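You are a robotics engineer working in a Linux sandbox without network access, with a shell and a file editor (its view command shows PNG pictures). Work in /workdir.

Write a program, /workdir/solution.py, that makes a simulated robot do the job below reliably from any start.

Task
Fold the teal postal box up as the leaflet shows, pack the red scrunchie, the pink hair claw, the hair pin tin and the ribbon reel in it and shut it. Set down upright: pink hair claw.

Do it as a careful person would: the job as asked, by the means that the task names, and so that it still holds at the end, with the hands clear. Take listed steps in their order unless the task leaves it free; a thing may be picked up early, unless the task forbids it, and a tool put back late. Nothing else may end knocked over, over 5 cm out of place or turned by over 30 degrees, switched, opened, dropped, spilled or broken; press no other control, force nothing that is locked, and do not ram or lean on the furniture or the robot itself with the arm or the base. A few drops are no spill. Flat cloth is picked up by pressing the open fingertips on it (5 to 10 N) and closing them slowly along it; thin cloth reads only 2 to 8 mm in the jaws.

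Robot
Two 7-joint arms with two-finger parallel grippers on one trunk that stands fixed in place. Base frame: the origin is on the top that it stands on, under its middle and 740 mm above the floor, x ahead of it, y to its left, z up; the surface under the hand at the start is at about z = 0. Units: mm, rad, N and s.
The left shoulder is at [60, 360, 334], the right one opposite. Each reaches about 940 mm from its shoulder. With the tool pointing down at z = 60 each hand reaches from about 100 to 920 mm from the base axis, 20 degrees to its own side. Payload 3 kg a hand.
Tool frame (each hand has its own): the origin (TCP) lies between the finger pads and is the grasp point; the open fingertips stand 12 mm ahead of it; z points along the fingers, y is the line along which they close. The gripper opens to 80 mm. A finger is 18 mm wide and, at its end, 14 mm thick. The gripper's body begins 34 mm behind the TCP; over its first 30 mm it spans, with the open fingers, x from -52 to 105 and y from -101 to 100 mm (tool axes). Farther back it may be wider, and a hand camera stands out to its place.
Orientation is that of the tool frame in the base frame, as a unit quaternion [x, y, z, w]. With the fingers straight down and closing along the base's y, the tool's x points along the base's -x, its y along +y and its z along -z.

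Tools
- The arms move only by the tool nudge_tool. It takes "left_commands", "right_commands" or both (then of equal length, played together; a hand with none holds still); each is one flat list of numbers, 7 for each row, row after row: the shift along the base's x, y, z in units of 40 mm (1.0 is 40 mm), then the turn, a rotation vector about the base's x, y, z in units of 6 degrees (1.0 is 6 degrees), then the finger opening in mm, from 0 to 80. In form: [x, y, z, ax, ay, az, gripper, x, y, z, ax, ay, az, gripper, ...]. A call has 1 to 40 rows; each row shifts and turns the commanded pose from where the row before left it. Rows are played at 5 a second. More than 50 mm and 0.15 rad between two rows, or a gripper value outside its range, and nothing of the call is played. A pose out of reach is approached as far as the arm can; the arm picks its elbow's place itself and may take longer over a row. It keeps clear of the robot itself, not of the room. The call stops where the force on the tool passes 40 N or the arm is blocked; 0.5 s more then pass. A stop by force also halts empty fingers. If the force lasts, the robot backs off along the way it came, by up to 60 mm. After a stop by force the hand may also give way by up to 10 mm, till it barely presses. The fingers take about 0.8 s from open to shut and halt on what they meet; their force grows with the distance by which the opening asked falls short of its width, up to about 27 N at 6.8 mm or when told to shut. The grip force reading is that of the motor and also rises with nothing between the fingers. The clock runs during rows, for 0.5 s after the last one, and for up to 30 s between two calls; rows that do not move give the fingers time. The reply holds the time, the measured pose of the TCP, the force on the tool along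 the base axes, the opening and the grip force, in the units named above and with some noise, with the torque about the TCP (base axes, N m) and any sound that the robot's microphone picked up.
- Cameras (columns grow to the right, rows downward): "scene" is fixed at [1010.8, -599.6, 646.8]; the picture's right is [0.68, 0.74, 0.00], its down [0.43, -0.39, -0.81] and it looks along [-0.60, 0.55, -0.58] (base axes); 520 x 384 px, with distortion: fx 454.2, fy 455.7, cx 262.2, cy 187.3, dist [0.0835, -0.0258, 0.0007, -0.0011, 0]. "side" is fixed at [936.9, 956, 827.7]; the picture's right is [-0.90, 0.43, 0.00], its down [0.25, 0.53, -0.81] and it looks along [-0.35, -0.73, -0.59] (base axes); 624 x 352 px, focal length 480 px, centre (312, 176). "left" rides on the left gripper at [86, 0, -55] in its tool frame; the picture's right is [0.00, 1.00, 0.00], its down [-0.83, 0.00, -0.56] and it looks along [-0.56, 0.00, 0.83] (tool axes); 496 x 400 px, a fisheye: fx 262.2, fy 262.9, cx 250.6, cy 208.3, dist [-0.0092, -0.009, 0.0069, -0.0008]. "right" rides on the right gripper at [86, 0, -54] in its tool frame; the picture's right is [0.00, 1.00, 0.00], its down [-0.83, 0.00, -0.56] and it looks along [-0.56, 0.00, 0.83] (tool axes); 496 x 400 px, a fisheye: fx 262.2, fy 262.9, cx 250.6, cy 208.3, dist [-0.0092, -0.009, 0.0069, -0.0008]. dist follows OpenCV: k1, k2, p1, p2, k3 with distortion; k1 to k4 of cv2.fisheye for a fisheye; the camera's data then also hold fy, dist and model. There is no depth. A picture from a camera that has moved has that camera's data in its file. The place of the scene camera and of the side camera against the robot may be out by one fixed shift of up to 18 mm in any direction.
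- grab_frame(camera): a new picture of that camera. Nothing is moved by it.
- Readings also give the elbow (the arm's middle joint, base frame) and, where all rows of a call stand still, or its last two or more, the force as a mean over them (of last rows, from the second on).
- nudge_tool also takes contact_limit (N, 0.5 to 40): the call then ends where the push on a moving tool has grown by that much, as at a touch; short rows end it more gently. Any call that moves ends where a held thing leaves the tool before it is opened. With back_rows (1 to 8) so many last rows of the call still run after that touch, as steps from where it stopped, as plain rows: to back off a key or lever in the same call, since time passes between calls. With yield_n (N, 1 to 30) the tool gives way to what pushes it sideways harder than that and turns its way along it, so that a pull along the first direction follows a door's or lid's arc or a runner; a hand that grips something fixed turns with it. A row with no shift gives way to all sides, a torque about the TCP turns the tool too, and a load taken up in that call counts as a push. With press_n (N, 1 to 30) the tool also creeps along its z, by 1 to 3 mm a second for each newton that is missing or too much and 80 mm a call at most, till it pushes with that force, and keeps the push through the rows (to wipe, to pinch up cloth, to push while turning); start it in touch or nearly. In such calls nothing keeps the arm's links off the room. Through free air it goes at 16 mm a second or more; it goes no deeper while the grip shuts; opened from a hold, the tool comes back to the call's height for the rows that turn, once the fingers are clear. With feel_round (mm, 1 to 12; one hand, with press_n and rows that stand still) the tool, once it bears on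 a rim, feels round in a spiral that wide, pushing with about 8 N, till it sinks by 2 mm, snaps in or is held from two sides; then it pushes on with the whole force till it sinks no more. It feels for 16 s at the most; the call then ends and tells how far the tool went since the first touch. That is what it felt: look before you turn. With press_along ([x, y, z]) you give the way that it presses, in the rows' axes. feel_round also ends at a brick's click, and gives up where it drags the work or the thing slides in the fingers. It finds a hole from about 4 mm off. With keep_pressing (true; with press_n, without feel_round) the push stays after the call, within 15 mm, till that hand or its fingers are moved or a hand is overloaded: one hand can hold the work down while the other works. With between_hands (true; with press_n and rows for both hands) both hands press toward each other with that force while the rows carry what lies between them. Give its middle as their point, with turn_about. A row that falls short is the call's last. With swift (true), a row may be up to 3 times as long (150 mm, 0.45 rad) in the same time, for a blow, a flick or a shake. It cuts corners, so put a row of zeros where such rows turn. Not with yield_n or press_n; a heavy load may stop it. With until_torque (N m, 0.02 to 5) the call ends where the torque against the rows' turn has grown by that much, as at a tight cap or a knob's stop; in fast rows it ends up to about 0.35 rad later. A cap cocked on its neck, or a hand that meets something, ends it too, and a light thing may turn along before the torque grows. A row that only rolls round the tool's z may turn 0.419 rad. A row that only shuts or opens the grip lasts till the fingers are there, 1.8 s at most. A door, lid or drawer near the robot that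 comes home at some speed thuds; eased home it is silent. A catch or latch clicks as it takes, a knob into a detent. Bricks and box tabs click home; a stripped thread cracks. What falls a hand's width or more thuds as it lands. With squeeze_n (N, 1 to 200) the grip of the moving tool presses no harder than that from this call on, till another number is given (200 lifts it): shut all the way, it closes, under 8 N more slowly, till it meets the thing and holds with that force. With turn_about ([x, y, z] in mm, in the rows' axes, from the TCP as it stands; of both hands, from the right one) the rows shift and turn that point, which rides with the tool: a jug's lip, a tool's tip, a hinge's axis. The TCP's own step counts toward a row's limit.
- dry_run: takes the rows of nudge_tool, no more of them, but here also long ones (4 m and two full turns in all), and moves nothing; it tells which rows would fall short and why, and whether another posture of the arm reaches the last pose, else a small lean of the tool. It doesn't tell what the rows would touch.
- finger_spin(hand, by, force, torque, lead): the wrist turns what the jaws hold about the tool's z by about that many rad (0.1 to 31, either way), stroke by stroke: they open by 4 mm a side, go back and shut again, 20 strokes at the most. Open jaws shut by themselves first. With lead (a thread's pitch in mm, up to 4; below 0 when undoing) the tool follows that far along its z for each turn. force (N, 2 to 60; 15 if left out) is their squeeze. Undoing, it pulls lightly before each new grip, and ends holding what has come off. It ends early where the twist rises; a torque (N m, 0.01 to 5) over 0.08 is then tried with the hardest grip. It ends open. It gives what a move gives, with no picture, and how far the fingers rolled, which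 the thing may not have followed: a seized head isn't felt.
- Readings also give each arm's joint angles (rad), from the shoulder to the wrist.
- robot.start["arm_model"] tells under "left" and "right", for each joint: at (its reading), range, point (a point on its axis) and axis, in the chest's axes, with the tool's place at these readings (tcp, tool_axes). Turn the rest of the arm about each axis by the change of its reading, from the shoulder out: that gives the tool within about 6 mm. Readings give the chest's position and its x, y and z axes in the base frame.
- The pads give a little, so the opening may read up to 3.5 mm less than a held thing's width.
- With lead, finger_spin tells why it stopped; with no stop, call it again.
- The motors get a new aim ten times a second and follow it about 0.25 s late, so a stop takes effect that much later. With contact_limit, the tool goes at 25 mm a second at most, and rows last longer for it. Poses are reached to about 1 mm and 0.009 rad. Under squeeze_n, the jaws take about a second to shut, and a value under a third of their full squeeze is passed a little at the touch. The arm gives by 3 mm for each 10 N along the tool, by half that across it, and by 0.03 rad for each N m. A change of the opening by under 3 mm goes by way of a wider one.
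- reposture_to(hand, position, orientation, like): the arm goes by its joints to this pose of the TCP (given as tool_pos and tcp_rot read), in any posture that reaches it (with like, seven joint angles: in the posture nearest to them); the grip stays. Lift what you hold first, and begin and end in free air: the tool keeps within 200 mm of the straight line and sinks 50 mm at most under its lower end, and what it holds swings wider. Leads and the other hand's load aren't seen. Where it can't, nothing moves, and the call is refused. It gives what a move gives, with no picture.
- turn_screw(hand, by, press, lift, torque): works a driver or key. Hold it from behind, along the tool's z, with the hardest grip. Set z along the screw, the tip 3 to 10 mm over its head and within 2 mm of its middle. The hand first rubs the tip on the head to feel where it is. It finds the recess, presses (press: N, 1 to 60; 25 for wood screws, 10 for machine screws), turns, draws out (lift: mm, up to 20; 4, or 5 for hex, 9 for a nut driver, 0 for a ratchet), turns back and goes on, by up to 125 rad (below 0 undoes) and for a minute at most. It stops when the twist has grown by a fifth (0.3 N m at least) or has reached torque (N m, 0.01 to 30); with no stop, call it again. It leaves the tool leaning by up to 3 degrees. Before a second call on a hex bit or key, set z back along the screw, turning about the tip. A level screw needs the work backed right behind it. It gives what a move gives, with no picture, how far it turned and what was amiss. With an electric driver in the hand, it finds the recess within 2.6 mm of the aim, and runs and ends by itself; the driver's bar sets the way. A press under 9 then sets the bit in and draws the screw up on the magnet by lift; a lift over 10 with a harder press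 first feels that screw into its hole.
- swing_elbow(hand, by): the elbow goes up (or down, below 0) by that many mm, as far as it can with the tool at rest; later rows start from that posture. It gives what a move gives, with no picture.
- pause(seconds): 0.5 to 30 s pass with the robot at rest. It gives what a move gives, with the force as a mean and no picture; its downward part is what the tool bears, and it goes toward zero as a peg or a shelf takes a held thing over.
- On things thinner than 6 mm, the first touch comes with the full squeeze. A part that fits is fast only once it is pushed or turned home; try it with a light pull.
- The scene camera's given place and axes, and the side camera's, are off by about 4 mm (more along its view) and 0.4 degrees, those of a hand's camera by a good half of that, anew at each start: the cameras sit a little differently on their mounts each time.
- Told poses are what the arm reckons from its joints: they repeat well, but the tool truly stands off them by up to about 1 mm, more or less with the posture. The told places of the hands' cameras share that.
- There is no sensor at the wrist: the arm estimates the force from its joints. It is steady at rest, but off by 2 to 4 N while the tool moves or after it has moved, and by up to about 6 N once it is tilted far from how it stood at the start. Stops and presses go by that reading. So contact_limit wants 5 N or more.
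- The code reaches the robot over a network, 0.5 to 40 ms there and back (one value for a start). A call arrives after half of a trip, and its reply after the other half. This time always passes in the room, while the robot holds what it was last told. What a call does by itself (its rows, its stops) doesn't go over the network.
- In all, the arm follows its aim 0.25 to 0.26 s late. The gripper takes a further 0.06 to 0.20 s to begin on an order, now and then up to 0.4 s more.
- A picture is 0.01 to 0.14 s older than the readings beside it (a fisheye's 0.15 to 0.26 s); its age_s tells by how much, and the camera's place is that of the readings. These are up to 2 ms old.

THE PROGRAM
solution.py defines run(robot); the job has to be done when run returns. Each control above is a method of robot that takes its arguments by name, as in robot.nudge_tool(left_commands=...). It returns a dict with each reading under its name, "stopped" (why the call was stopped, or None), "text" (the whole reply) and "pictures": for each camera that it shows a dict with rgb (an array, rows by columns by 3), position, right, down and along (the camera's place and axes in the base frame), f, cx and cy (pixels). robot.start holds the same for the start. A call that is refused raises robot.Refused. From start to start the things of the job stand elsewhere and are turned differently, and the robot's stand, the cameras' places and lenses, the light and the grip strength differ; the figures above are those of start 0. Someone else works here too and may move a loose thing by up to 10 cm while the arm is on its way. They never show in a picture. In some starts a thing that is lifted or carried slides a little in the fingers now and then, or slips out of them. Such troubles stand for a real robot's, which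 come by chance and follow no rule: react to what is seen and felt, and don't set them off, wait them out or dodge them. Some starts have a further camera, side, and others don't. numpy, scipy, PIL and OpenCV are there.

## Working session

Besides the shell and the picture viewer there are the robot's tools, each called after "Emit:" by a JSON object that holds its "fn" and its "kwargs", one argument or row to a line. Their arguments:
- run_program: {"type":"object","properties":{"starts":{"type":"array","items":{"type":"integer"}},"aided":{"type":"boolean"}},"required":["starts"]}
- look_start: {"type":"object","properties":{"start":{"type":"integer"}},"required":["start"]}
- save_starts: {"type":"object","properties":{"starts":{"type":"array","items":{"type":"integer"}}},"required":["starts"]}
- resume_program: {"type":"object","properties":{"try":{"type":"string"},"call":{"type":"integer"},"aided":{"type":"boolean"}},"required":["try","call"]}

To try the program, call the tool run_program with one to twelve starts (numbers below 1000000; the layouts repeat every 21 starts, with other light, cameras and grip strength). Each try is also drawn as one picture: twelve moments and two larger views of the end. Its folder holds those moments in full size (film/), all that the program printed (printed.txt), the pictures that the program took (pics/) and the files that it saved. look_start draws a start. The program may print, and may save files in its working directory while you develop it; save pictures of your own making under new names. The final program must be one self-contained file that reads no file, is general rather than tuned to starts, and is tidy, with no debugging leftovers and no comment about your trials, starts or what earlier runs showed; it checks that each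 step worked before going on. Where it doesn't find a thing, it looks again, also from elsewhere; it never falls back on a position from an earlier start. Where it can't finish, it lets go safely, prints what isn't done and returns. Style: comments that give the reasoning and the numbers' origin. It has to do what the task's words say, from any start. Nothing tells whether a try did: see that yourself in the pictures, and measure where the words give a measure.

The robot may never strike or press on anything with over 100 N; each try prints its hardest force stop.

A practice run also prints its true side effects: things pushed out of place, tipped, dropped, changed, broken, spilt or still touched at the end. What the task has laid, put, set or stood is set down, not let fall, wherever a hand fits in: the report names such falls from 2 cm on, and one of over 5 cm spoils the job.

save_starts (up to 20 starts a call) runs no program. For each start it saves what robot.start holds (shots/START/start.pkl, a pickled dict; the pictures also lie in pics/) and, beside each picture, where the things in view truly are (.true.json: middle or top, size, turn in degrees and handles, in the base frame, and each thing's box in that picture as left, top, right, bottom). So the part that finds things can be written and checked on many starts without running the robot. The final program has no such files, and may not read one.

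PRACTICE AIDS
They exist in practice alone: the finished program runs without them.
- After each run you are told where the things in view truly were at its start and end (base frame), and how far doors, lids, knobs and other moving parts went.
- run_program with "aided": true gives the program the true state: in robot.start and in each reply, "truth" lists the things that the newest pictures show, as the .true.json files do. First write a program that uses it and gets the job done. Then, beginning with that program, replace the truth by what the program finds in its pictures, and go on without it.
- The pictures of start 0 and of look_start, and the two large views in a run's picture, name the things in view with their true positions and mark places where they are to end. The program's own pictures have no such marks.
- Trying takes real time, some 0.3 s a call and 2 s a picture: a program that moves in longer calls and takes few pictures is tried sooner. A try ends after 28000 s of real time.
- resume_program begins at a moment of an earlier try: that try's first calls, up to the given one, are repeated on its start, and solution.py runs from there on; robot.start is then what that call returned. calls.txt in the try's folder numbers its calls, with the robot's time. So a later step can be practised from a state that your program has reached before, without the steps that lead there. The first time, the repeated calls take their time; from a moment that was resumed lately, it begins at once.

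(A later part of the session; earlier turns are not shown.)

```bash
cd /workdir && sh dev/log
```

```text
== 071_start0
  TXT 799 left hand out of reach, approached as far as the arm can: row 1 (row 1: the arm would meet the other arm; short by 3.0 mm and 0.087 rad)
  TXT 800 left hand out of reach, approached as far as the arm can: row 1 (row 1: the arm would meet the other arm; short by 3.0 mm and 0.087 rad)
  TXT 801 left hand out of reach, approached as far as the arm can: row 1 (row 1: the arm would meet the other arm; short by 3.0 mm and 0.087 rad)
  TXT 802 left hand out of reach, approached as far as the arm can: row 1 (row 1: the arm would meet the other arm; short by 3.0 mm and 0.087 rad)
  TXT 803 left hand out of reach, approached as far as the arm can: row 1 (row 1: the arm would meet the other arm; short by 3.0 mm and 0.087 rad)
  TXT 804 left hand out of reach, approached as far as the arm can: row 1 (row 1: the arm would meet the other arm; short by 3.0 mm and 0.087 rad)
  TXT 805 left hand out of reach, approached as far as the arm can: row 1 (row 1: the arm would meet the other arm; short by 3.0 mm and 0.087 rad)
  TXT 806 left hand out of reach, approached as far as the arm can: row 1 (row 1: the arm would meet the other arm; short by 3.0 mm and 0.087 rad)
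  TXT 807 left hand out of reach, approached as far as the arm can: row 1 (row 1: the arm would meet the other arm; short by 3.0 mm and 0.087 rad)
  TXT 808 left hand out of reach, approached as far as the arm can: row 1 (row 1: the arm would meet the other arm; short by 3.0 mm and 0.087 rad)
  TXT 809 left hand out of reach, approached as far as the arm can: row 1 (row 1: the arm would meet the other arm; short by 3.0 mm and 0.087 rad)
  TXT 810 left hand out of reach, approached as far as the arm can: row 1 (row 1: the arm would meet the other arm; short by 3.0 mm and 0.087 rad)
  TXT 811 left hand out of reach, approached as far as the arm can: row 1 (row 1: the arm would meet the other arm; short by 3.0 mm and 0.087 rad)
  TXT 812 left hand out of reach, approached as far as the arm can: row 1 (row 1: the arm would meet the other arm; short by 3.0 mm and 0.087 rad)
  TXT 813 left hand out of reach, approached as far as the arm can: row 1 (row 1: the arm would meet the other arm; short by 3.0 mm and 0.087 rad)
  TXT 814 left hand out of reach, approached as far as the arm can: row 1 (row 1: the arm would meet the other arm; short by 3.0 mm and 0.087 rad)
  TXT 815 left hand out of reach, approached as far as the arm can: row 1 (row 1: the arm would meet the other arm; short by 3.0 mm and 0.087 rad)
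  TXT 816 left hand out of reach, approached as far as the arm can: row 1 (row 1: the arm would meet the other arm; short by 3.0 mm and 0.087 rad)
  TXT 817 left hand out of reach, approached as far as the arm can: row 1 (row 1: the arm would meet the other arm; short by 3.0 mm and 0.087 rad)
  TXT 818 left hand out of reach, approached as far as the arm can: row 1 (row 1: the arm would meet the other arm; short by 3.0 mm and 0.087 rad)
  TXT 819 left hand out of reach, approached as far as the arm can: row 1 (row 1: the arm would meet the other arm; short by 3.0 mm and 0.087 rad)
  TXT 820 left hand out of reach, approached as far as the arm can: row 1 (row 1: the arm would meet the other arm; short by 3.0 mm and 0.087 rad)
  TXT 821 left hand out of reach, approached as far as the arm can: row 1 (row 1: the arm would meet the other arm; short by 3.0 mm and 0.087 rad)
  TXT 822 left hand out of reach, approached as far as the arm can: row 1 (row 1: the arm would meet the other arm; short by 3.0 mm and 0.087 rad)
  TXT 823 left hand out of reach, approached as far as the arm can: row 1 (row 1: the arm would meet the other arm; short by 3.0 mm and 0.087 rad)
  TXT 824 left hand out of reach, approached as far as the arm can: row 1 (row 1: the arm would meet the other arm; short by 3.0 mm and 0.087 rad)
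  TXT 825 left hand out of reach, approached as far as the arm can: row 1 (row 1: the arm would meet the other arm; short by 3.0 mm and 0.087 rad)
  TXT 826 left hand out of reach, approached as far as the arm can: row 1 (row 1: the arm would meet the other arm; short by 3.0 mm and 0.087 rad)
  TXT 827 left hand out of reach, approached as far as the arm can: row 1 (row 1: the arm would meet the other arm; short by 3.0 mm and 0.087 rad)
  TXT 828 left hand out of reach, approached as far as the arm can: row 1 (row 1: the arm would meet the other arm; short by 3.0 mm and 0.087 rad)
  TXT 829 left hand out of reach, approached as far as the arm can: row 1 (row 1: the arm would meet the other arm; short by 3.0 mm and 0.087 rad)
  TXT 830 left hand out of reach, approached as far as the arm can: row 1 (row 1: the arm would meet the other arm; short by 3.0 mm and 0.087 rad)
  TXT 831 left hand out of reach, approached as far as the arm can: row 1 (row 1: the arm would meet the other arm; short by 3.0 mm and 0.087 rad)
  TXT 832 left hand out of reach, approached as far as the arm can: row 1 (row 1: the arm would meet the other arm; short by 3.0 mm and 0.087 rad)
  TXT 833 left hand out of reach, approached as far as the arm can: row 1 (row 1: the arm would meet the other arm; short by 3.0 mm and 0.087 rad)
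  TXT 834 left hand out of reach, approached as far as the arm can: row 1 (row 1: the arm would meet the other arm; short by 3.0 mm and 0.087 rad)
  TXT 835 left hand out of reach, approached as far as the arm can: row 1 (row 1: the arm would meet the other arm; short by 3.0 mm and 0.087 rad)
  TXT 836 left hand out of reach, approached as far as the arm can: row 1 (row 1: the arm would meet the other arm; short by 3.0 mm and 0.087 rad)
  TXT 837 left hand out of reach, approached as far as the arm can: row 1 (row 1: the arm would meet the other arm; short by 3.0 mm and 0.087 rad)
  TXT 838 left hand out of reach, approached as far as the arm can: row 1 (row 1: the arm would meet the other arm; short by 3.0 mm and 0.087 rad)
  TXT 839 left hand out of reach, approached as far as the arm can: row 1 (row 1: the arm would meet the other arm; short by 3.0 mm and 0.087 rad)
  TXT 840 left hand out of reach, approached as far as the arm can: row 1 (row 1: the arm would meet the other arm; short by 3.0 mm and 0.087 rad)
  TXT 841 left hand out of reach, approached as far as the arm can: row 1 (row 1: the arm would meet the other arm; short by 3.0 mm and 0.087 rad)
  TXT 842 left hand out of reach, approached as far as the arm can: row 1 (row 1: the arm would meet the other arm; short by 3.0 mm and 0.087 rad)
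  TXT 843 left hand out of reach, approached as far as the arm can: row 1 (row 1: the arm would meet the other arm; short by 3.0 mm and 0.087 rad)
  TXT 844 left hand out of reach, approached as far as the arm can: row 1 (row 1: the arm would meet the other arm; short by 3.0 mm and 0.087 rad)
  TXT 845 left hand out of reach, approached as far as the arm can: row 1 (row 1: the arm would meet the other arm; short by 3.0 mm and 0.087 rad)
  TXT 846 left hand out of reach, approached as far as the arm can: row 1 (row 1: the arm would meet the other arm; short by 3.0 mm and 0.087 rad)
  TXT 847 left hand out of reach, approached as far as the arm can: row 1 (row 1: the arm would meet the other arm; short by 3.0 mm and 0.087 rad)
  TXT 848 left hand out of reach, approached as far as the arm can: row 1 (row 1: the arm would meet the other arm; short by 3.0 mm and 0.087 rad)
  TXT 849 left hand out of reach, approached as far as the arm can: row 1 (row 1: the arm would meet the other arm; short by 3.0 mm and 0.087 rad)
  TXT 850 left hand out of reach, approached as far as the arm can: row 1 (row 1: the arm would meet the other arm; short by 3.0 mm and 0.087 rad)
  TXT 851 left hand out of reach, approached as far as the arm can: row 1 (row 1: the arm would meet the other arm; short by 3.0 mm and 0.087 rad)
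  TXT 852 left hand out of reach, approached as far as the arm can: row 1 (row 1: the arm would meet the other arm; short by 3.0 mm and 0.087 rad)
  TXT 853 left hand out of reach, approached as far as the arm can: row 1 (row 1: the arm would meet the other arm; short by 3.0 mm and 0.087 rad)
  TXT 854 left hand out of reach, approached as far as the arm can: row 1 (row 1: the arm would meet the other arm; short by 3.0 mm and 0.087 rad)
  TXT 855 left hand out of reach, approached as far as the arm can: row 1 (row 1: the arm would meet the other arm; short by 3.0 mm and 0.087 rad)
  TXT 856 left hand out of reach, approached as far as the arm can: row 1 (row 1: the arm would meet the other arm; short by 3.0 mm and 0.087 rad)
  TXT 857 left hand out of reach, approached as far as the arm can: row 1 (row 1: the arm would meet the other arm; short by 3.0 mm and 0.087 rad)
  TXT 858 left hand out of reach, approached as far as the arm can: row 1 (row 1: the arm would meet the other arm; short by 3.0 mm and 0.087 rad)
  TXT 859 left hand out of reach, approached as far as the arm can: row 1 (row 1: the arm would meet the other arm; short by 3.0 mm and 0.087 rad)
  TXT 860 left hand out of reach, approached as far as the arm can: row 1 (row 1: the arm would meet the other arm; short by 3.0 mm and 0.087 rad)
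  TXT 861 left hand out of reach, approached as far as the arm can: row 1 (row 1: the arm would meet the other arm; short by 3.0 mm and 0.087 rad)
  TXT 862 left hand out of reach, approached as far as the arm can: row 1 (row 1: the arm would meet the other arm; short by 3.0 mm and 0.087 rad)
  TXT 863 left hand out of reach, approached as far as the arm can: row 1 (row 1: the arm would meet the other arm; short by 3.0 mm and 0.087 rad)
  TXT 864 left hand out of reach, approached as far as the arm can: row 1 (row 1: the arm would meet the other arm; short by 3.0 mm and 0.087 rad)
  TXT 865 left hand out of reach, approached as far as the arm can: row 1 (row 1: the arm would meet the other arm; short by 3.0 mm and 0.087 rad)
  TXT 866 left hand out of reach, approached as far as the arm can: row 1 (row 1: the arm would meet the other arm; short by 3.0 mm and 0.087 rad)
  TXT 867 left hand out of reach, approached as far as the arm can: row 1 (row 1: the arm would meet the other arm; short by 3.0 mm and 0.087 rad)
  TXT 868 left hand out of reach, approached as far as the arm can: row 1 (row 1: the arm would meet the other arm; short by 3.0 mm and 0.087 rad)
  TXT 869 left hand out of reach, approached as far as the arm can: row 1 (row 1: the arm would meet the other arm; short by 3.0 mm and 0.087 rad)
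  TXT 870 left hand out of reach, approached as far as the arm can: row 1 (row 1: the arm would meet the other arm; short by 3.0 mm and 0.087 rad)
  TXT 871 left hand out of reach, approached as far as the arm can: row 1 (row 1: the arm would meet the other arm; short by 3.0 mm and 0.087 rad)
  TXT 872 left hand out of reach, approached as far as the arm can: row 1 (row 1: the arm would meet the other arm; short by 3.0 mm and 0.087 rad)
  TXT 873 left hand out of reach, approached as far as the arm can: row 1 (row 1: the arm would meet the other arm; short by 3.0 mm and 0.087 rad)
  TXT 874 left hand out of reach, approached as far as the arm can: row 1 (row 1: the arm would meet the other arm; short by 3.0 mm and 0.087 rad)
  TXT 875 left hand out of reach, approached as far as the arm can: row 1 (row 1: the arm would meet the other arm; short by 3.0 mm and 0.087 rad)
  TXT 876 left hand out of reach, approached as far as the arm can: row 1 (row 1: the arm would meet the other arm; short by 3.0 mm and 0.087 rad)
  TXT 877 left hand out of reach, approached as far as the arm can: row 1 (row 1: the arm would meet the other arm; short by 3.0 mm and 0.087 rad)
  TXT 878 left hand out of reach, approached as far as the arm can: row 1 (row 1: the arm would meet the other arm; short by 3.0 mm and 0.087 rad)
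  TXT 879 left hand out of reach, approached as far as the arm can: row 1 (row 1: the arm would meet the other arm; short by 3.0 mm and 0.087 rad)
  TXT 880 left hand out of reach, approached as far as the arm can: row 1 (row 1: the arm would meet the other arm; short by 3.0 mm and 0.087 rad)
  TXT 881 left hand out of reach, approached as far as the arm can: row 1 (row 1: the arm would meet the other arm; short by 3.0 mm and 0.087 rad)
  TXT 882 left hand out of reach, approached as far as the arm can: row 1 (row 1: the arm would meet the other arm; short by 3.0 mm and 0.087 rad)
  TXT 883 left hand out of reach, approached as far as the arm can: row 1 (row 1: the arm would meet the other arm; short by 3.0 mm and 0.087 rad)
  TXT 884 left hand out of reach, approached as far as the arm can: row 1 (row 1: the arm would meet the other arm; short by 3.0 mm and 0.087 rad)
  TXT 885 left hand out of reach, approached as far as the arm can: row 1 (row 1: the arm would meet the other arm; short by 3.0 mm and 0.087 rad)
  TXT 886 left hand out of reach, approached as far as the arm can: row 1 (row 1: the arm would meet the other arm; short by 3.0 mm and 0.087 rad)
  TXT 887 left hand out of reach, approached as far as the arm can: row 1 (row 1: the arm would meet the other arm; short by 3.0 mm and 0.087 rad)
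  TXT 888 left hand out of reach, approached as far as the arm can: row 1 (row 1: the arm would meet the other arm; short by 3.0 mm and 0.087 rad)
  TXT 889 left hand out of reach, approached as far as the arm can: row 1 (row 1: the arm would meet the other arm; short by 3.0 mm and 0.087 rad)
  TXT 890 left hand out of reach, approached as far as the arm can: row 1 (row 1: the arm would meet the other arm; short by 3.0 mm and 0.087 rad)
  TXT 891 left hand out of reach, approached as far as the arm can: row 1 (row 1: the arm would meet the other arm; short by 3.0 mm and 0.087 rad)
  TXT 892 left hand out of reach, approached as far as the arm can: row 1 (row 1: the arm would meet the other arm; short by 3.0 mm and 0.087 rad)
  TXT 893 left hand out of reach, approached as far as the arm can: row 1 (row 1: the arm would meet the other arm; short by 3.0 mm and 0.087 rad)
  TXT 894 left hand out of reach, approached as far as the arm can: row 1 (row 1: the arm would meet the other arm; short by 3.0 mm and 0.087 rad)
  TXT 895 left hand out of reach, approached as far as the arm can: row 1 (row 1: the arm would meet the other arm; short by 3.0 mm and 0.087 rad)
  TXT 896 left hand out of reach, approached as far as the arm can: row 1 (row 1: the arm would meet the other arm; short by 3.0 mm and 0.087 rad)
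  TXT 897 left hand out of reach, approached as far as the arm can: row 1 (row 1: the arm would meet the other arm; short by 3.0 mm and 0.087 rad)
  TXT 898 left hand out of reach, approached as far as the arm can: row 1 (row 1: the arm would meet the other arm; short by 3.0 mm and 0.087 rad)
  TXT 899 left hand out of reach, approached as far as the arm can: row 1 (row 1: the arm would meet the other arm; short by 3.0 mm and 0.087 rad)
  TXT 900 left hand out of reach, approached as far as the arm can: row 1 (row 1: the arm would meet the other arm; short by 3.0 mm and 0.087 rad)
  TXT 901 left hand out of reach, approached as far as the arm can: row 1 (row 1: the arm would meet the other arm; short by 3.0 mm and 0.087 rad)
  TXT 902 left hand out of reach, approached as far as the arm can: row 1 (row 1: the arm would meet the other arm; short by 3.0 mm and 0.087 rad)
  TXT 903 left hand out of reach, approached as far as the arm can: row 1 (row 1: the arm would meet the other arm; short by 3.0 mm and 0.087 rad)
  TXT 904 left hand out of reach, approached as far as the arm can: row 1 (row 1: the arm would meet the other arm; short by 3.0 mm and 0.087 rad)
  TXT 905 left hand out of reach, approached as far as the arm can: row 1 (row 1: the arm would meet the other arm; short by 3.0 mm and 0.087 rad)
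  TXT 906 left hand out of reach, approached as far as the arm can: row 1 (row 1: the arm would meet the other arm; short by 3.0 mm and 0.087 rad)
  TXT 907 left hand out of reach, approached as far as the arm can: row 1 (row 1: the arm would meet the other arm; short by 3.0 mm and 0.087 rad)
  TXT 908 left hand out of reach, approached as far as the arm can: row 1 (row 1: the arm would meet the other arm; short by 3.0 mm and 0.087 rad)
  TXT 909 left hand out of reach, approached as far as the arm can: row 1 (row 1: the arm would meet the other arm; short by 3.0 mm and 0.087 rad)
  TXT 910 left hand out of reach, approached as far as the arm can: row 1 (row 1: the arm would meet the other arm; short by 3.0 mm and 0.087 rad)
  TXT 911 left hand out of reach, approached as far as the arm can: row 1 (row 1: the arm would meet the other arm; short by 3.0 mm and 0.087 rad)
  TXT 912 left hand out of reach, approached as far as the arm can: row 1 (row 1: the arm would meet the other arm; short by 3.0 mm and 0.087 rad)
  TXT 913 left hand out of reach, approached as far as the arm can: row 1 (row 1: the arm would meet the other arm; short by 3.0 mm and 0.087 rad)
  TXT 914 left hand out of reach, approached as far as the arm can: row 1 (row 1: the arm would meet the other arm; short by 3.0 mm and 0.087 rad)
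  TXT 915 left hand out of reach, approached as far as the arm can: row 1 (row 1: the arm would meet the other arm; short by 3.0 mm and 0.087 rad)
  TXT 916 left hand out of reach, approached as far as the arm can: row 1 (row 1: the arm would meet the other arm; short by 3.0 mm and 0.087 rad)
  TXT 917 left hand out of reach, approached as far as the arm can: row 1 (row 1: the arm would meet the other arm; short by 3.0 mm and 0.087 rad)
  TXT 918 left hand out of reach, approached as far as the arm can: row 1 (row 1: the arm would meet the other arm; short by 3.0 mm and 0.087 rad)
  TXT 919 left hand out of reach, approached as far as the arm can: row 1 (row 1: the arm would meet the other arm; short by 3.0 mm and 0.087 rad)
  TXT 920 left hand out of reach, approached as far as the arm can: row 1 (row 1: the arm would meet the other arm; short by 3.0 mm and 0.087 rad)
  TXT 921 left hand out of reach, approached as far as the arm can: row 1 (row 1: the arm would meet the other arm; short by 3.0 mm and 0.087 rad)
  TXT 922 left hand out of reach, approached as far as the arm can: row 1 (row 1: the arm would meet the other arm; short by 3.0 mm and 0.087 rad)
  TXT 923 left hand out of reach, approached as far as the arm can: row 1 (row 1: the arm would meet the other arm; short by 3.0 mm and 0.087 rad)
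  TXT 924 left hand out of reach, approached as far as the arm can: row 1 (row 1: the arm would meet the other arm; short by 3.0 mm and 0.087 rad)
  TXT 925 left hand out of reach, approached as far as the arm can: row 1 (row 1: the arm would meet the other arm; short by 3.0 mm and 0.087 rad)
  TXT 926 left hand out of reach, approached as far as the arm can: row 1 (row 1: the arm would meet the other arm; short by 3.0 mm and 0.087 rad)
  TXT 927 left hand out of reach, approached as far as the arm can: row 1 (row 1: the arm would meet the other arm; short by 3.0 mm and 0.087 rad)
  TXT 928 left hand out of reach, approached as far as the arm can: row 1 (row 1: the arm would meet the other arm; short by 3.0 mm and 0.087 rad)
  TXT 929 left hand out of reach, approached as far as the arm can: row 1 (row 1: the arm would meet the other arm; short by 3.0 mm and 0.087 rad)
  TXT 930 left hand out of reach, approached as far as the arm can: row 1 (row 1: the arm would meet the other arm; short by 3.0 mm and 0.087 rad)
  TXT 931 left hand out of reach, approached as far as the arm can: row 1 (row 1: the arm would meet the other arm; short by 3.0 mm and 0.087 rad)
  TXT 932 left hand out of reach, approached as far as the arm can: row 1 (row 1: the arm would meet the other arm; short by 3.0 mm and 0.087 rad)
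  TXT 933 left hand out of reach, approached as far as the arm can: row 1 (row 1: the arm would meet the other arm; short by 3.0 mm and 0.087 rad)
  TXT 934 left hand out of reach, approached as far as the arm can: row 1 (row 1: the arm would meet the other arm; short by 3.0 mm and 0.087 rad)
  TXT 935 left hand out of reach, approached as far as the arm can: row 1 (row 1: the arm would meet the other arm; short by 3.0 mm and 0.087 rad)
  TXT 936 left hand out of reach, approached as far as the arm can: row 1 (row 1: the arm would meet the other arm; short by 3.0 mm and 0.087 rad)
  TXT 937 left hand out of reach, approached as far as the arm can: row 1 (row 1: the arm would meet the other arm; short by 3.0 mm and 0.087 rad)
  TXT 938 left hand out of reach, approached as far as the arm can: row 1 (row 1: the arm would meet the other arm; short by 3.0 mm and 0.087 rad)
  TXT 939 left hand out of reach, approached as far as the arm can: row 1 (row 1: the arm would meet the other arm; short by 3.0 mm and 0.087 rad)
  TXT 940 left hand out of reach, approached as far as the arm can: row 1 (row 1: the arm would meet the other arm; short by 3.0 mm and 0.087 rad)
  TXT 941 left hand out of reach, approached as far as the arm can: row 1 (row 1: the arm would meet the other arm; short by 3.0 mm and 0.087 rad)
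  TXT 942 left hand out of reach, approached as far as the arm can: row 1 (row 1: the arm would meet the other arm; short by 3.0 mm and 0.087 rad)
  TXT 943 left hand out of reach, approached as far as the arm can: row 1 (row 1: the arm would meet the other arm; short by 3.0 mm and 0.087 rad)
  TXT 944 left hand out of reach, approached as far as the arm can: row 1 (row 1: the arm would meet the other arm; short by 3.0 mm and 0.087 rad)
  TXT 945 left hand out of reach, approached as far as the arm can: row 1 (row 1: the arm would meet the other arm; short by 3.0 mm and 0.087 rad)
  TXT 946 left hand out of reach, approached as far as the arm can: row 1 (row 1: the arm would meet the other arm; short by 3.0 mm and 0.087 rad)
  TXT 947 left hand out of reach, approached as far as the arm can: row 1 (row 1: the arm would meet the other arm; short by 3.0 mm and 0.087 rad)
  TXT 948 left hand out of reach, approached as far as the arm can: row 1 (row 1: the arm would meet the other arm; short by 3.0 mm and 0.087 rad)
  TXT 949 left hand out of reach, approached as far as the arm can: row 1 (row 1: the arm would meet the other arm; short by 3.0 mm and 0.087 rad)
  TXT 950 left hand out of reach, approached as far as the arm can: row 1 (row 1: the arm would meet the other arm; short by 3.0 mm and 0.087 rad)
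  TXT 951 left hand out of reach, approached as far as the arm can: row 1 (row 1: the arm would meet the other arm; short by 3.0 mm and 0.087 rad)
  TXT 952 left hand out of reach, approached as far as the arm can: row 1 (row 1: the arm would meet the other arm; short by 3.0 mm and 0.087 rad)
  TXT 953 left hand out of reach, approached as far as the arm can: row 1 (row 1: the arm would meet the other arm; short by 3.0 mm and 0.087 rad)
  TXT 954 left hand out of reach, approached as far as the arm can: row 1 (row 1: the arm would meet the other arm; short by 3.0 mm and 0.087 rad)
  TXT 955 left hand out of reach, approached as far as the arm can: row 1 (row 1: the arm would meet the other arm; short by 3.0 mm and 0.087 rad)
  TXT 956 left hand out of reach, approached as far as the arm can: row 1 (row 1: the arm would meet the other arm; short by 3.0 mm and 0.087 rad)
  TXT 957 left hand out of reach, approached as far as the arm can: row 1 (row 1: the arm would meet the other arm; short by 3.0 mm and 0.087 rad)
  TXT 958 left hand out of reach, approached as far as the arm can: row 1 (row 1: the arm would meet the other arm; short by 3.0 mm and 0.087 rad)
  TXT 959 left hand out of reach, approached as far as the arm can: row 1 (row 1: the arm would meet the other arm; short by 3.0 mm and 0.087 rad)
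  TXT 960 left hand out of reach, approached as far as the arm can: row 1 (row 1: the arm would meet the other arm; short by 3.0 mm and 0.087 rad)
  TXT 961 left hand out of reach, approached as far as the arm can: row 1 (row 1: the arm would meet the other arm; short by 3.0 mm and 0.087 rad)
  TXT 962 left hand out of reach, approached as far as the arm can: row 1 (row 1: the arm would meet the other arm; short by 3.0 mm and 0.087 rad)
  TXT 963 left hand out of reach, approached as far as the arm can: row 1 (row 1: the arm would meet the other arm; short by 3.0 mm and 0.087 rad)
  TXT 964 left hand out of reach, approached as far as the arm can: row 1 (row 1: the arm would meet the other arm; short by 3.0 mm and 0.087 rad)
  TXT 965 left hand out of reach, approached as far as the arm can: row 1 (row 1: the arm would meet the other arm; short by 3.0 mm and 0.087 rad)
  TXT 966 left hand out of reach, approached as far as the arm can: row 1 (row 1: the arm would meet the other arm; short by 3.0 mm and 0.087 rad)
  TXT 967 left hand out of reach, approached as far as the arm can: row 1 (row 1: the arm would meet the other arm; short by 3.0 mm and 0.087 rad)
  TXT 968 left hand out of reach, approached as far as the arm can: row 1 (row 1: the arm would meet the other arm; short by 3.0 mm and 0.087 rad)
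  TXT 969 left hand out of reach, approached as far as the arm can: row 1 (row 1: the arm would meet the other arm; short by 3.0 mm and 0.087 rad)
  TXT 970 left hand out of reach, approached as far as the arm can: row 1 (row 1: the arm would meet the other arm; short by 3.0 mm and 0.087 rad)
  TXT 971 left hand out of reach, approached as far as the arm can: row 1 (row 1: the arm would meet the other arm; short by 3.0 mm and 0.087 rad)
  TXT 972 left hand out of reach, approached as far as the arm can: row 1 (row 1: the arm would meet the other arm; short by 3.0 mm and 0.087 rad)
  TXT 973 left hand out of reach, approached as far as the arm can: row 1 (row 1: the arm would meet the other arm; short by 3.0 mm and 0.087 rad)
  TXT 974 left hand out of reach, approached as far as the arm can: row 1 (row 1: the arm would meet the other arm; short by 3.0 mm and 0.087 rad)
  TXT 975 left hand out of reach, approached as far as the arm can: row 1 (row 1: the arm would meet the other arm; short by 3.0 mm and 0.087 rad)
  TXT 976 left hand out of reach, approached as far as the arm can: row 1 (row 1: the arm would meet the other arm; short by 3.0 mm and 0.087 rad)
  TXT 977 left hand out of reach, approached as far as the arm can: row 1 (row 1: the arm would meet the other arm; short by 3.0 mm and 0.087 rad)
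  TXT 978 left hand out of reach, approached as far as the arm can: row 1 (row 1: the arm would meet the other arm; short by 3.0 mm and 0.087 rad)
  TXT 979 left hand out of reach, approached as far as the arm can: row 1 (row 1: the arm would meet the other arm; short by 3.0 mm and 0.087 rad)
  TXT 980 left hand out of reach, approached as far as the arm can: row 1 (row 1: the arm would meet the other arm; short by 3.0 mm and 0.087 rad)
  TXT 981 left hand out of reach, approached as far as the arm can: row 1 (row 1: the arm would meet the other arm; short by 3.0 mm and 0.087 rad)
  TXT 982 left hand out of reach, approached as far as the arm can: row 1 (row 1: the arm would meet the other arm; short by 3.0 mm and 0.087 rad)
  TXT 983 left hand out of reach, approached as far as the arm can: row 1 (row 1: the arm would meet the other arm; short by 3.0 mm and 0.087 rad)
  TXT 984 left hand out of reach, approached as far as the arm can: row 1 (row 1: the arm would meet the other arm; short by 3.0 mm and 0.087 rad)
  TXT 985 left hand out of reach, approached as far as the arm can: row 1 (row 1: the arm would meet the other arm; short by 3.0 mm and 0.087 rad)
  TXT 986 left hand out of reach, approached as far as the arm can: row 1 (row 1: the arm would meet the other arm; short by 3.0 mm and 0.087 rad)
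  TXT 987 left hand out of reach, approached as far as the arm can: row 1 (row 1: the arm would meet the other arm; short by 3.0 mm and 0.087 rad)
  TXT 988 left hand out of reach, approached as far as the arm can: row 1 (row 1: the arm would meet the other arm; short by 3.0 mm and 0.087 rad)
  TXT 989 left hand out of reach, approached as far as the arm can: row 1 (row 1: the arm would meet the other arm; short by 3.0 mm and 0.087 rad)
  TXT 990 left hand out of reach, approached as far as the arm can: row 1 (row 1: the arm would meet the other arm; short by 3.0 mm and 0.087 rad)
  TXT 991 left hand out of reach, approached as far as the arm can: row 1 (row 1: the arm would meet the other arm; short by 3.0 mm and 0.087 rad)
  TXT 992 left hand out of reach, approached as far as the arm can: row 1 (row 1: the arm would meet the other arm; short by 3.0 mm and 0.087 rad)
  TXT 993 left hand out of reach, approached as far as the arm can: row 1 (row 1: the arm would meet the other arm; short by 3.0 mm and 0.087 rad)
  TXT 994 left hand out of reach, approached as far as the arm can: row 1 (row 1: the arm would meet the other arm; short by 3.0 mm and 0.087 rad)
  TXT 995 left hand out of reach, approached as far as the arm can: row 1 (row 1: the arm would meet the other arm; short by 3.0 mm and 0.087 rad)
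  TXT 996 left hand out of reach, approached as far as the arm can: row 1 (row 1: the arm would meet the other arm; short by 3.0 mm and 0.087 rad)
  TXT 997 left hand out of reach, approached as far as the arm can: row 1 (row 1: the arm would meet the other arm; short by 3.0 mm and 0.087 rad)
  TXT 998 left hand out of reach, approached as far as the arm can: row 1 (row 1: the arm would meet the other arm; short by 3.0 mm and 0.087 rad)
```

```bash
cd /workdir && ls && ls src dev && wc -l src/*.py && cat src/00_core.py
```

```text
__pycache__
dev
log.txt
pics
runs
shots
solution.py
src
start0
tmp
dev:
base.py
cl.py
core_old.py
e1.py
fold1.py
geo.py
h.py
head.py
kin.py
lay.py
layouts.json
log
m1.py
m2.py
mk
mont.py
ov.py
pair.py
pk.py
preview.py
shim.py
show.py
state
tab.py
tr.py
vis.py

src:
00_core.py
10_model.py
20_vision.py
40_bench.py
50_fold.py
  185 src/00_core.py
  103 src/10_model.py
  212 src/20_vision.py
  216 src/40_bench.py
  270 src/50_fold.py
  986 total
import re

import cv2
import numpy as np
from scipy import ndimage
from scipy.spatial.transform import Rotation

HANDS = ("left", "right")
UP = np.array([0.0, 0.0, 1.0])
FINGERS_DOWN = np.diag([-1.0, 1.0, -1.0])
TIP_AHEAD, FINGER_WIDTH, FINGER_THICK, MAX_OPENING = 12.0, 18.0, 14.0, 80.0
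MAX_ROWS = 40
CAMERA = np.array([86.0, 0.0, -55.0])


class Halted(Exception):
    """A step was broken off on its way and may be tried again."""


class Unfinished(Exception):
    """A step did not work and cannot be mended."""


def unit(v):
    v = np.asarray(v, float)
    return v / np.linalg.norm(v)


def turn(axis, degrees):
    return Rotation.from_rotvec(unit(axis) * np.radians(degrees)).as_matrix()


def sin(degrees):
    return np.sin(np.radians(degrees))


def cos(degrees):
    return np.cos(np.radians(degrees))


def level(degrees):
    return np.array([cos(degrees), sin(degrees), 0.0])


def bearing(v):
    return float(np.degrees(np.arctan2(v[1], v[0])))


def wrap(degrees, period=360.0):
    return (degrees + period / 2) % period - period / 2


class Pose:
    """A hand's aim: TCP, spin about the vertical, lean and finger opening.

    Spin 0 has the camera toward the robot. It is never wrapped, so blending two poses turns the wrist the way
    that its last joint allows. The lean is a level vector, in degrees, toward where the wrist tips.
    """

    def __init__(self, tcp, spin, lean=(0, 0), opening=0.0):
        self.tcp = np.array(tcp, float)
        self.spin = float(spin)
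        self.lean = np.array(lean[:2], float)
        self.opening = float(opening)
        tip = Rotation.from_rotvec(np.radians([-self.lean[1], self.lean[0], 0]))
        self.axes = tip.as_matrix() @ turn(UP, self.spin) @ FINGERS_DOWN

    @staticmethod
    def from_axes(tcp, axes, near_spin, opening):
        back = -axes[:, 2]
        aside = np.hypot(back[0], back[1])
        lean = back[:2] / max(aside, 1e-9) * np.degrees(np.arctan2(aside, back[2]))
        rest = Pose(tcp, 0, lean).axes.T @ axes
        return Pose(tcp, near_spin + wrap(-bearing(rest[:, 0]) - near_spin), lean, opening)

    @staticmethod
    def for_camera(place, spin, lean=30):
        """Puts the hand's camera at this place; at a lean of 34 degrees it looks straight down."""
        pose = Pose((0, 0, 0), spin, lean * level(spin), MAX_OPENING)
        return pose.but(place - pose.axes @ CAMERA)

    def but(self, shift=(0, 0, 0), z=None, opening=None):
        tcp = self.tcp + shift
        tcp[2] = tcp[2] if z is None else z
        return Pose(tcp, self.spin, self.lean, self.opening if opening is None else opening)

    def blend(self, other, t):
        return Pose(self.tcp + t * (other.tcp - self.tcp), self.spin + t * (other.spin - self.spin),
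                    self.lean + t * (other.lean - self.lean), other.opening)

    def tip_corners(self):
        side = self.opening / 2 + FINGER_THICK
        corners = [(x * FINGER_WIDTH / 2, y * side, TIP_AHEAD) for x in (-1, 1) for y in (-1, 1)]
        return self.tcp + np.array(corners) @ self.axes.T

    def height(self):
        return self.tip_corners()[:, 2].min()

    def tips_at(self, z):
        """The same pose with the lowest corner of the fingertips at this height."""
        return self.but(UP * (z - self.height()))

    def above(self, z):
        return self.tips_at(max(z, self.height()))


class Arms:
    """Plays poses as rows of nudge_tool and keeps the commanded poses, on which the rows build."""

    def __init__(self, robot):
        self.robot = robot
        self.reading = robot.start
        self.clicks = 0
        self.aim = {}
        for hand in HANDS:
            self.aim[hand] = Pose((0, 0, 0), 0, opening=np.clip(self.reading[hand + "_grip_width"], 0, MAX_OPENING))
            self.aim[hand] = self.measured(hand)

    def measured(self, hand):
        axes = Rotation.from_quat(self.reading[hand + "_tcp_rot"]).as_matrix()
        # The three joints that stand about upright tell on which of its turns the wrist is; the arms are mirrored.
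        joints = np.degrees(self.reading[hand + "_joint angles"]) * (1 if hand == "right" else -1)
        return Pose.from_axes(self.reading[hand + "_tool_pos"], axes, joints[0] + joints[2] - joints[6],
                              self.aim[hand].opening)

    def force(self, hand):
        return np.array(self.reading[hand + "_force"])

    def width(self, hand):
        return self.reading[hand + "_grip_width"]

    def play(self, paths, step=35.0, settle=0, free=False, carrying=False, **options):
        """Moves each hand through its poses (lists of equal length), step mm a row, then rests for settle rows.

        After a press the commanded pose lies deeper than the measured one, by an amount that is not told. A move
        that ends in free air says so with free, and the two are then taken to be the same again.
        """
        rows = {hand: [self.aim[hand]] for hand in paths}
        for goals in zip(*paths.values()):
            legs = [(rows[hand][-1], goal) for hand, goal in zip(paths, goals)]
            # 7 degrees a row stay under the 0.15 rad that a row may turn.
            count = max(max(np.linalg.norm(b.tcp - a.tcp) / step,
                            np.hypot(b.spin - a.spin, np.linalg.norm(b.lean - a.lean)) / 7.0, 1) for a, b in legs)
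            count = int(np.ceil(count - 1e-6))
            for hand, (a, b) in zip(paths, legs):
                rows[hand] += [a.blend(b, (i + 1) / count) for i in range(count)]
        commands = {}
        for hand, poses in rows.items():
            poses += poses[-1:] * settle
            commands[hand + "_commands"] = [
                float(x) for a, b in zip(poses, poses[1:MAX_ROWS + 1])
                for x in (*(b.tcp - a.tcp) / 40,
                          *Rotation.from_matrix(b.axes @ a.axes.T).as_rotvec(degrees=True) / 6, b.opening)]
        self.reading = self.robot.nudge_tool(**commands, **options)
        self.clicks += (self.reading.get("heard") or "").count("click")

        # A row that falls short ends the call too, but only the text tells of it.
        ended = re.search(r"(?:stopped in|the arm can:) row (\d+).*", self.reading["text"])
        played = int(ended[1]) if ended else MAX_ROWS
        for hand, poses in rows.items():
            self.aim[hand] = poses[:played + 1][-1]
            if ended or free or "press_n" in options:
                self.aim[hand] = self.measured(hand)
        if ended:
            short = re.search(r"short by ([\d.]+) mm", ended[0])
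            if "left the tool" in ended[0] and not carrying:
                played -= 1
            elif not short or float(short[1]) > 8:
                raise Halted(ended[0])
        rest = {hand: poses[played + 1:] for hand, poses in rows.items()}
        if any(rest.values()):
            self.play(rest, step, 0, free, carrying, **options)

    def move(self, hand, *poses, **options):
        self.play({hand: poses}, **options)

    def press(self, hand, force, along=-UP, *poses, settle=4, **options):
        """Pushes with this force, where the hand stands or on its way through the poses."""
        self.move(hand, *(poses or [self.aim[hand]]), settle=settle, press_n=force,
                  press_along=[float(x) for x in along], **options)

    def hover(self, goals, height=85):
        """Goes up, then over to above the goals. The walls of the box are 52 mm high."""
        self.play({hand: [self.aim[hand].above(height), goal.above(height)] for hand, goal in goals.items()},
                  free=True, settle=1)
```

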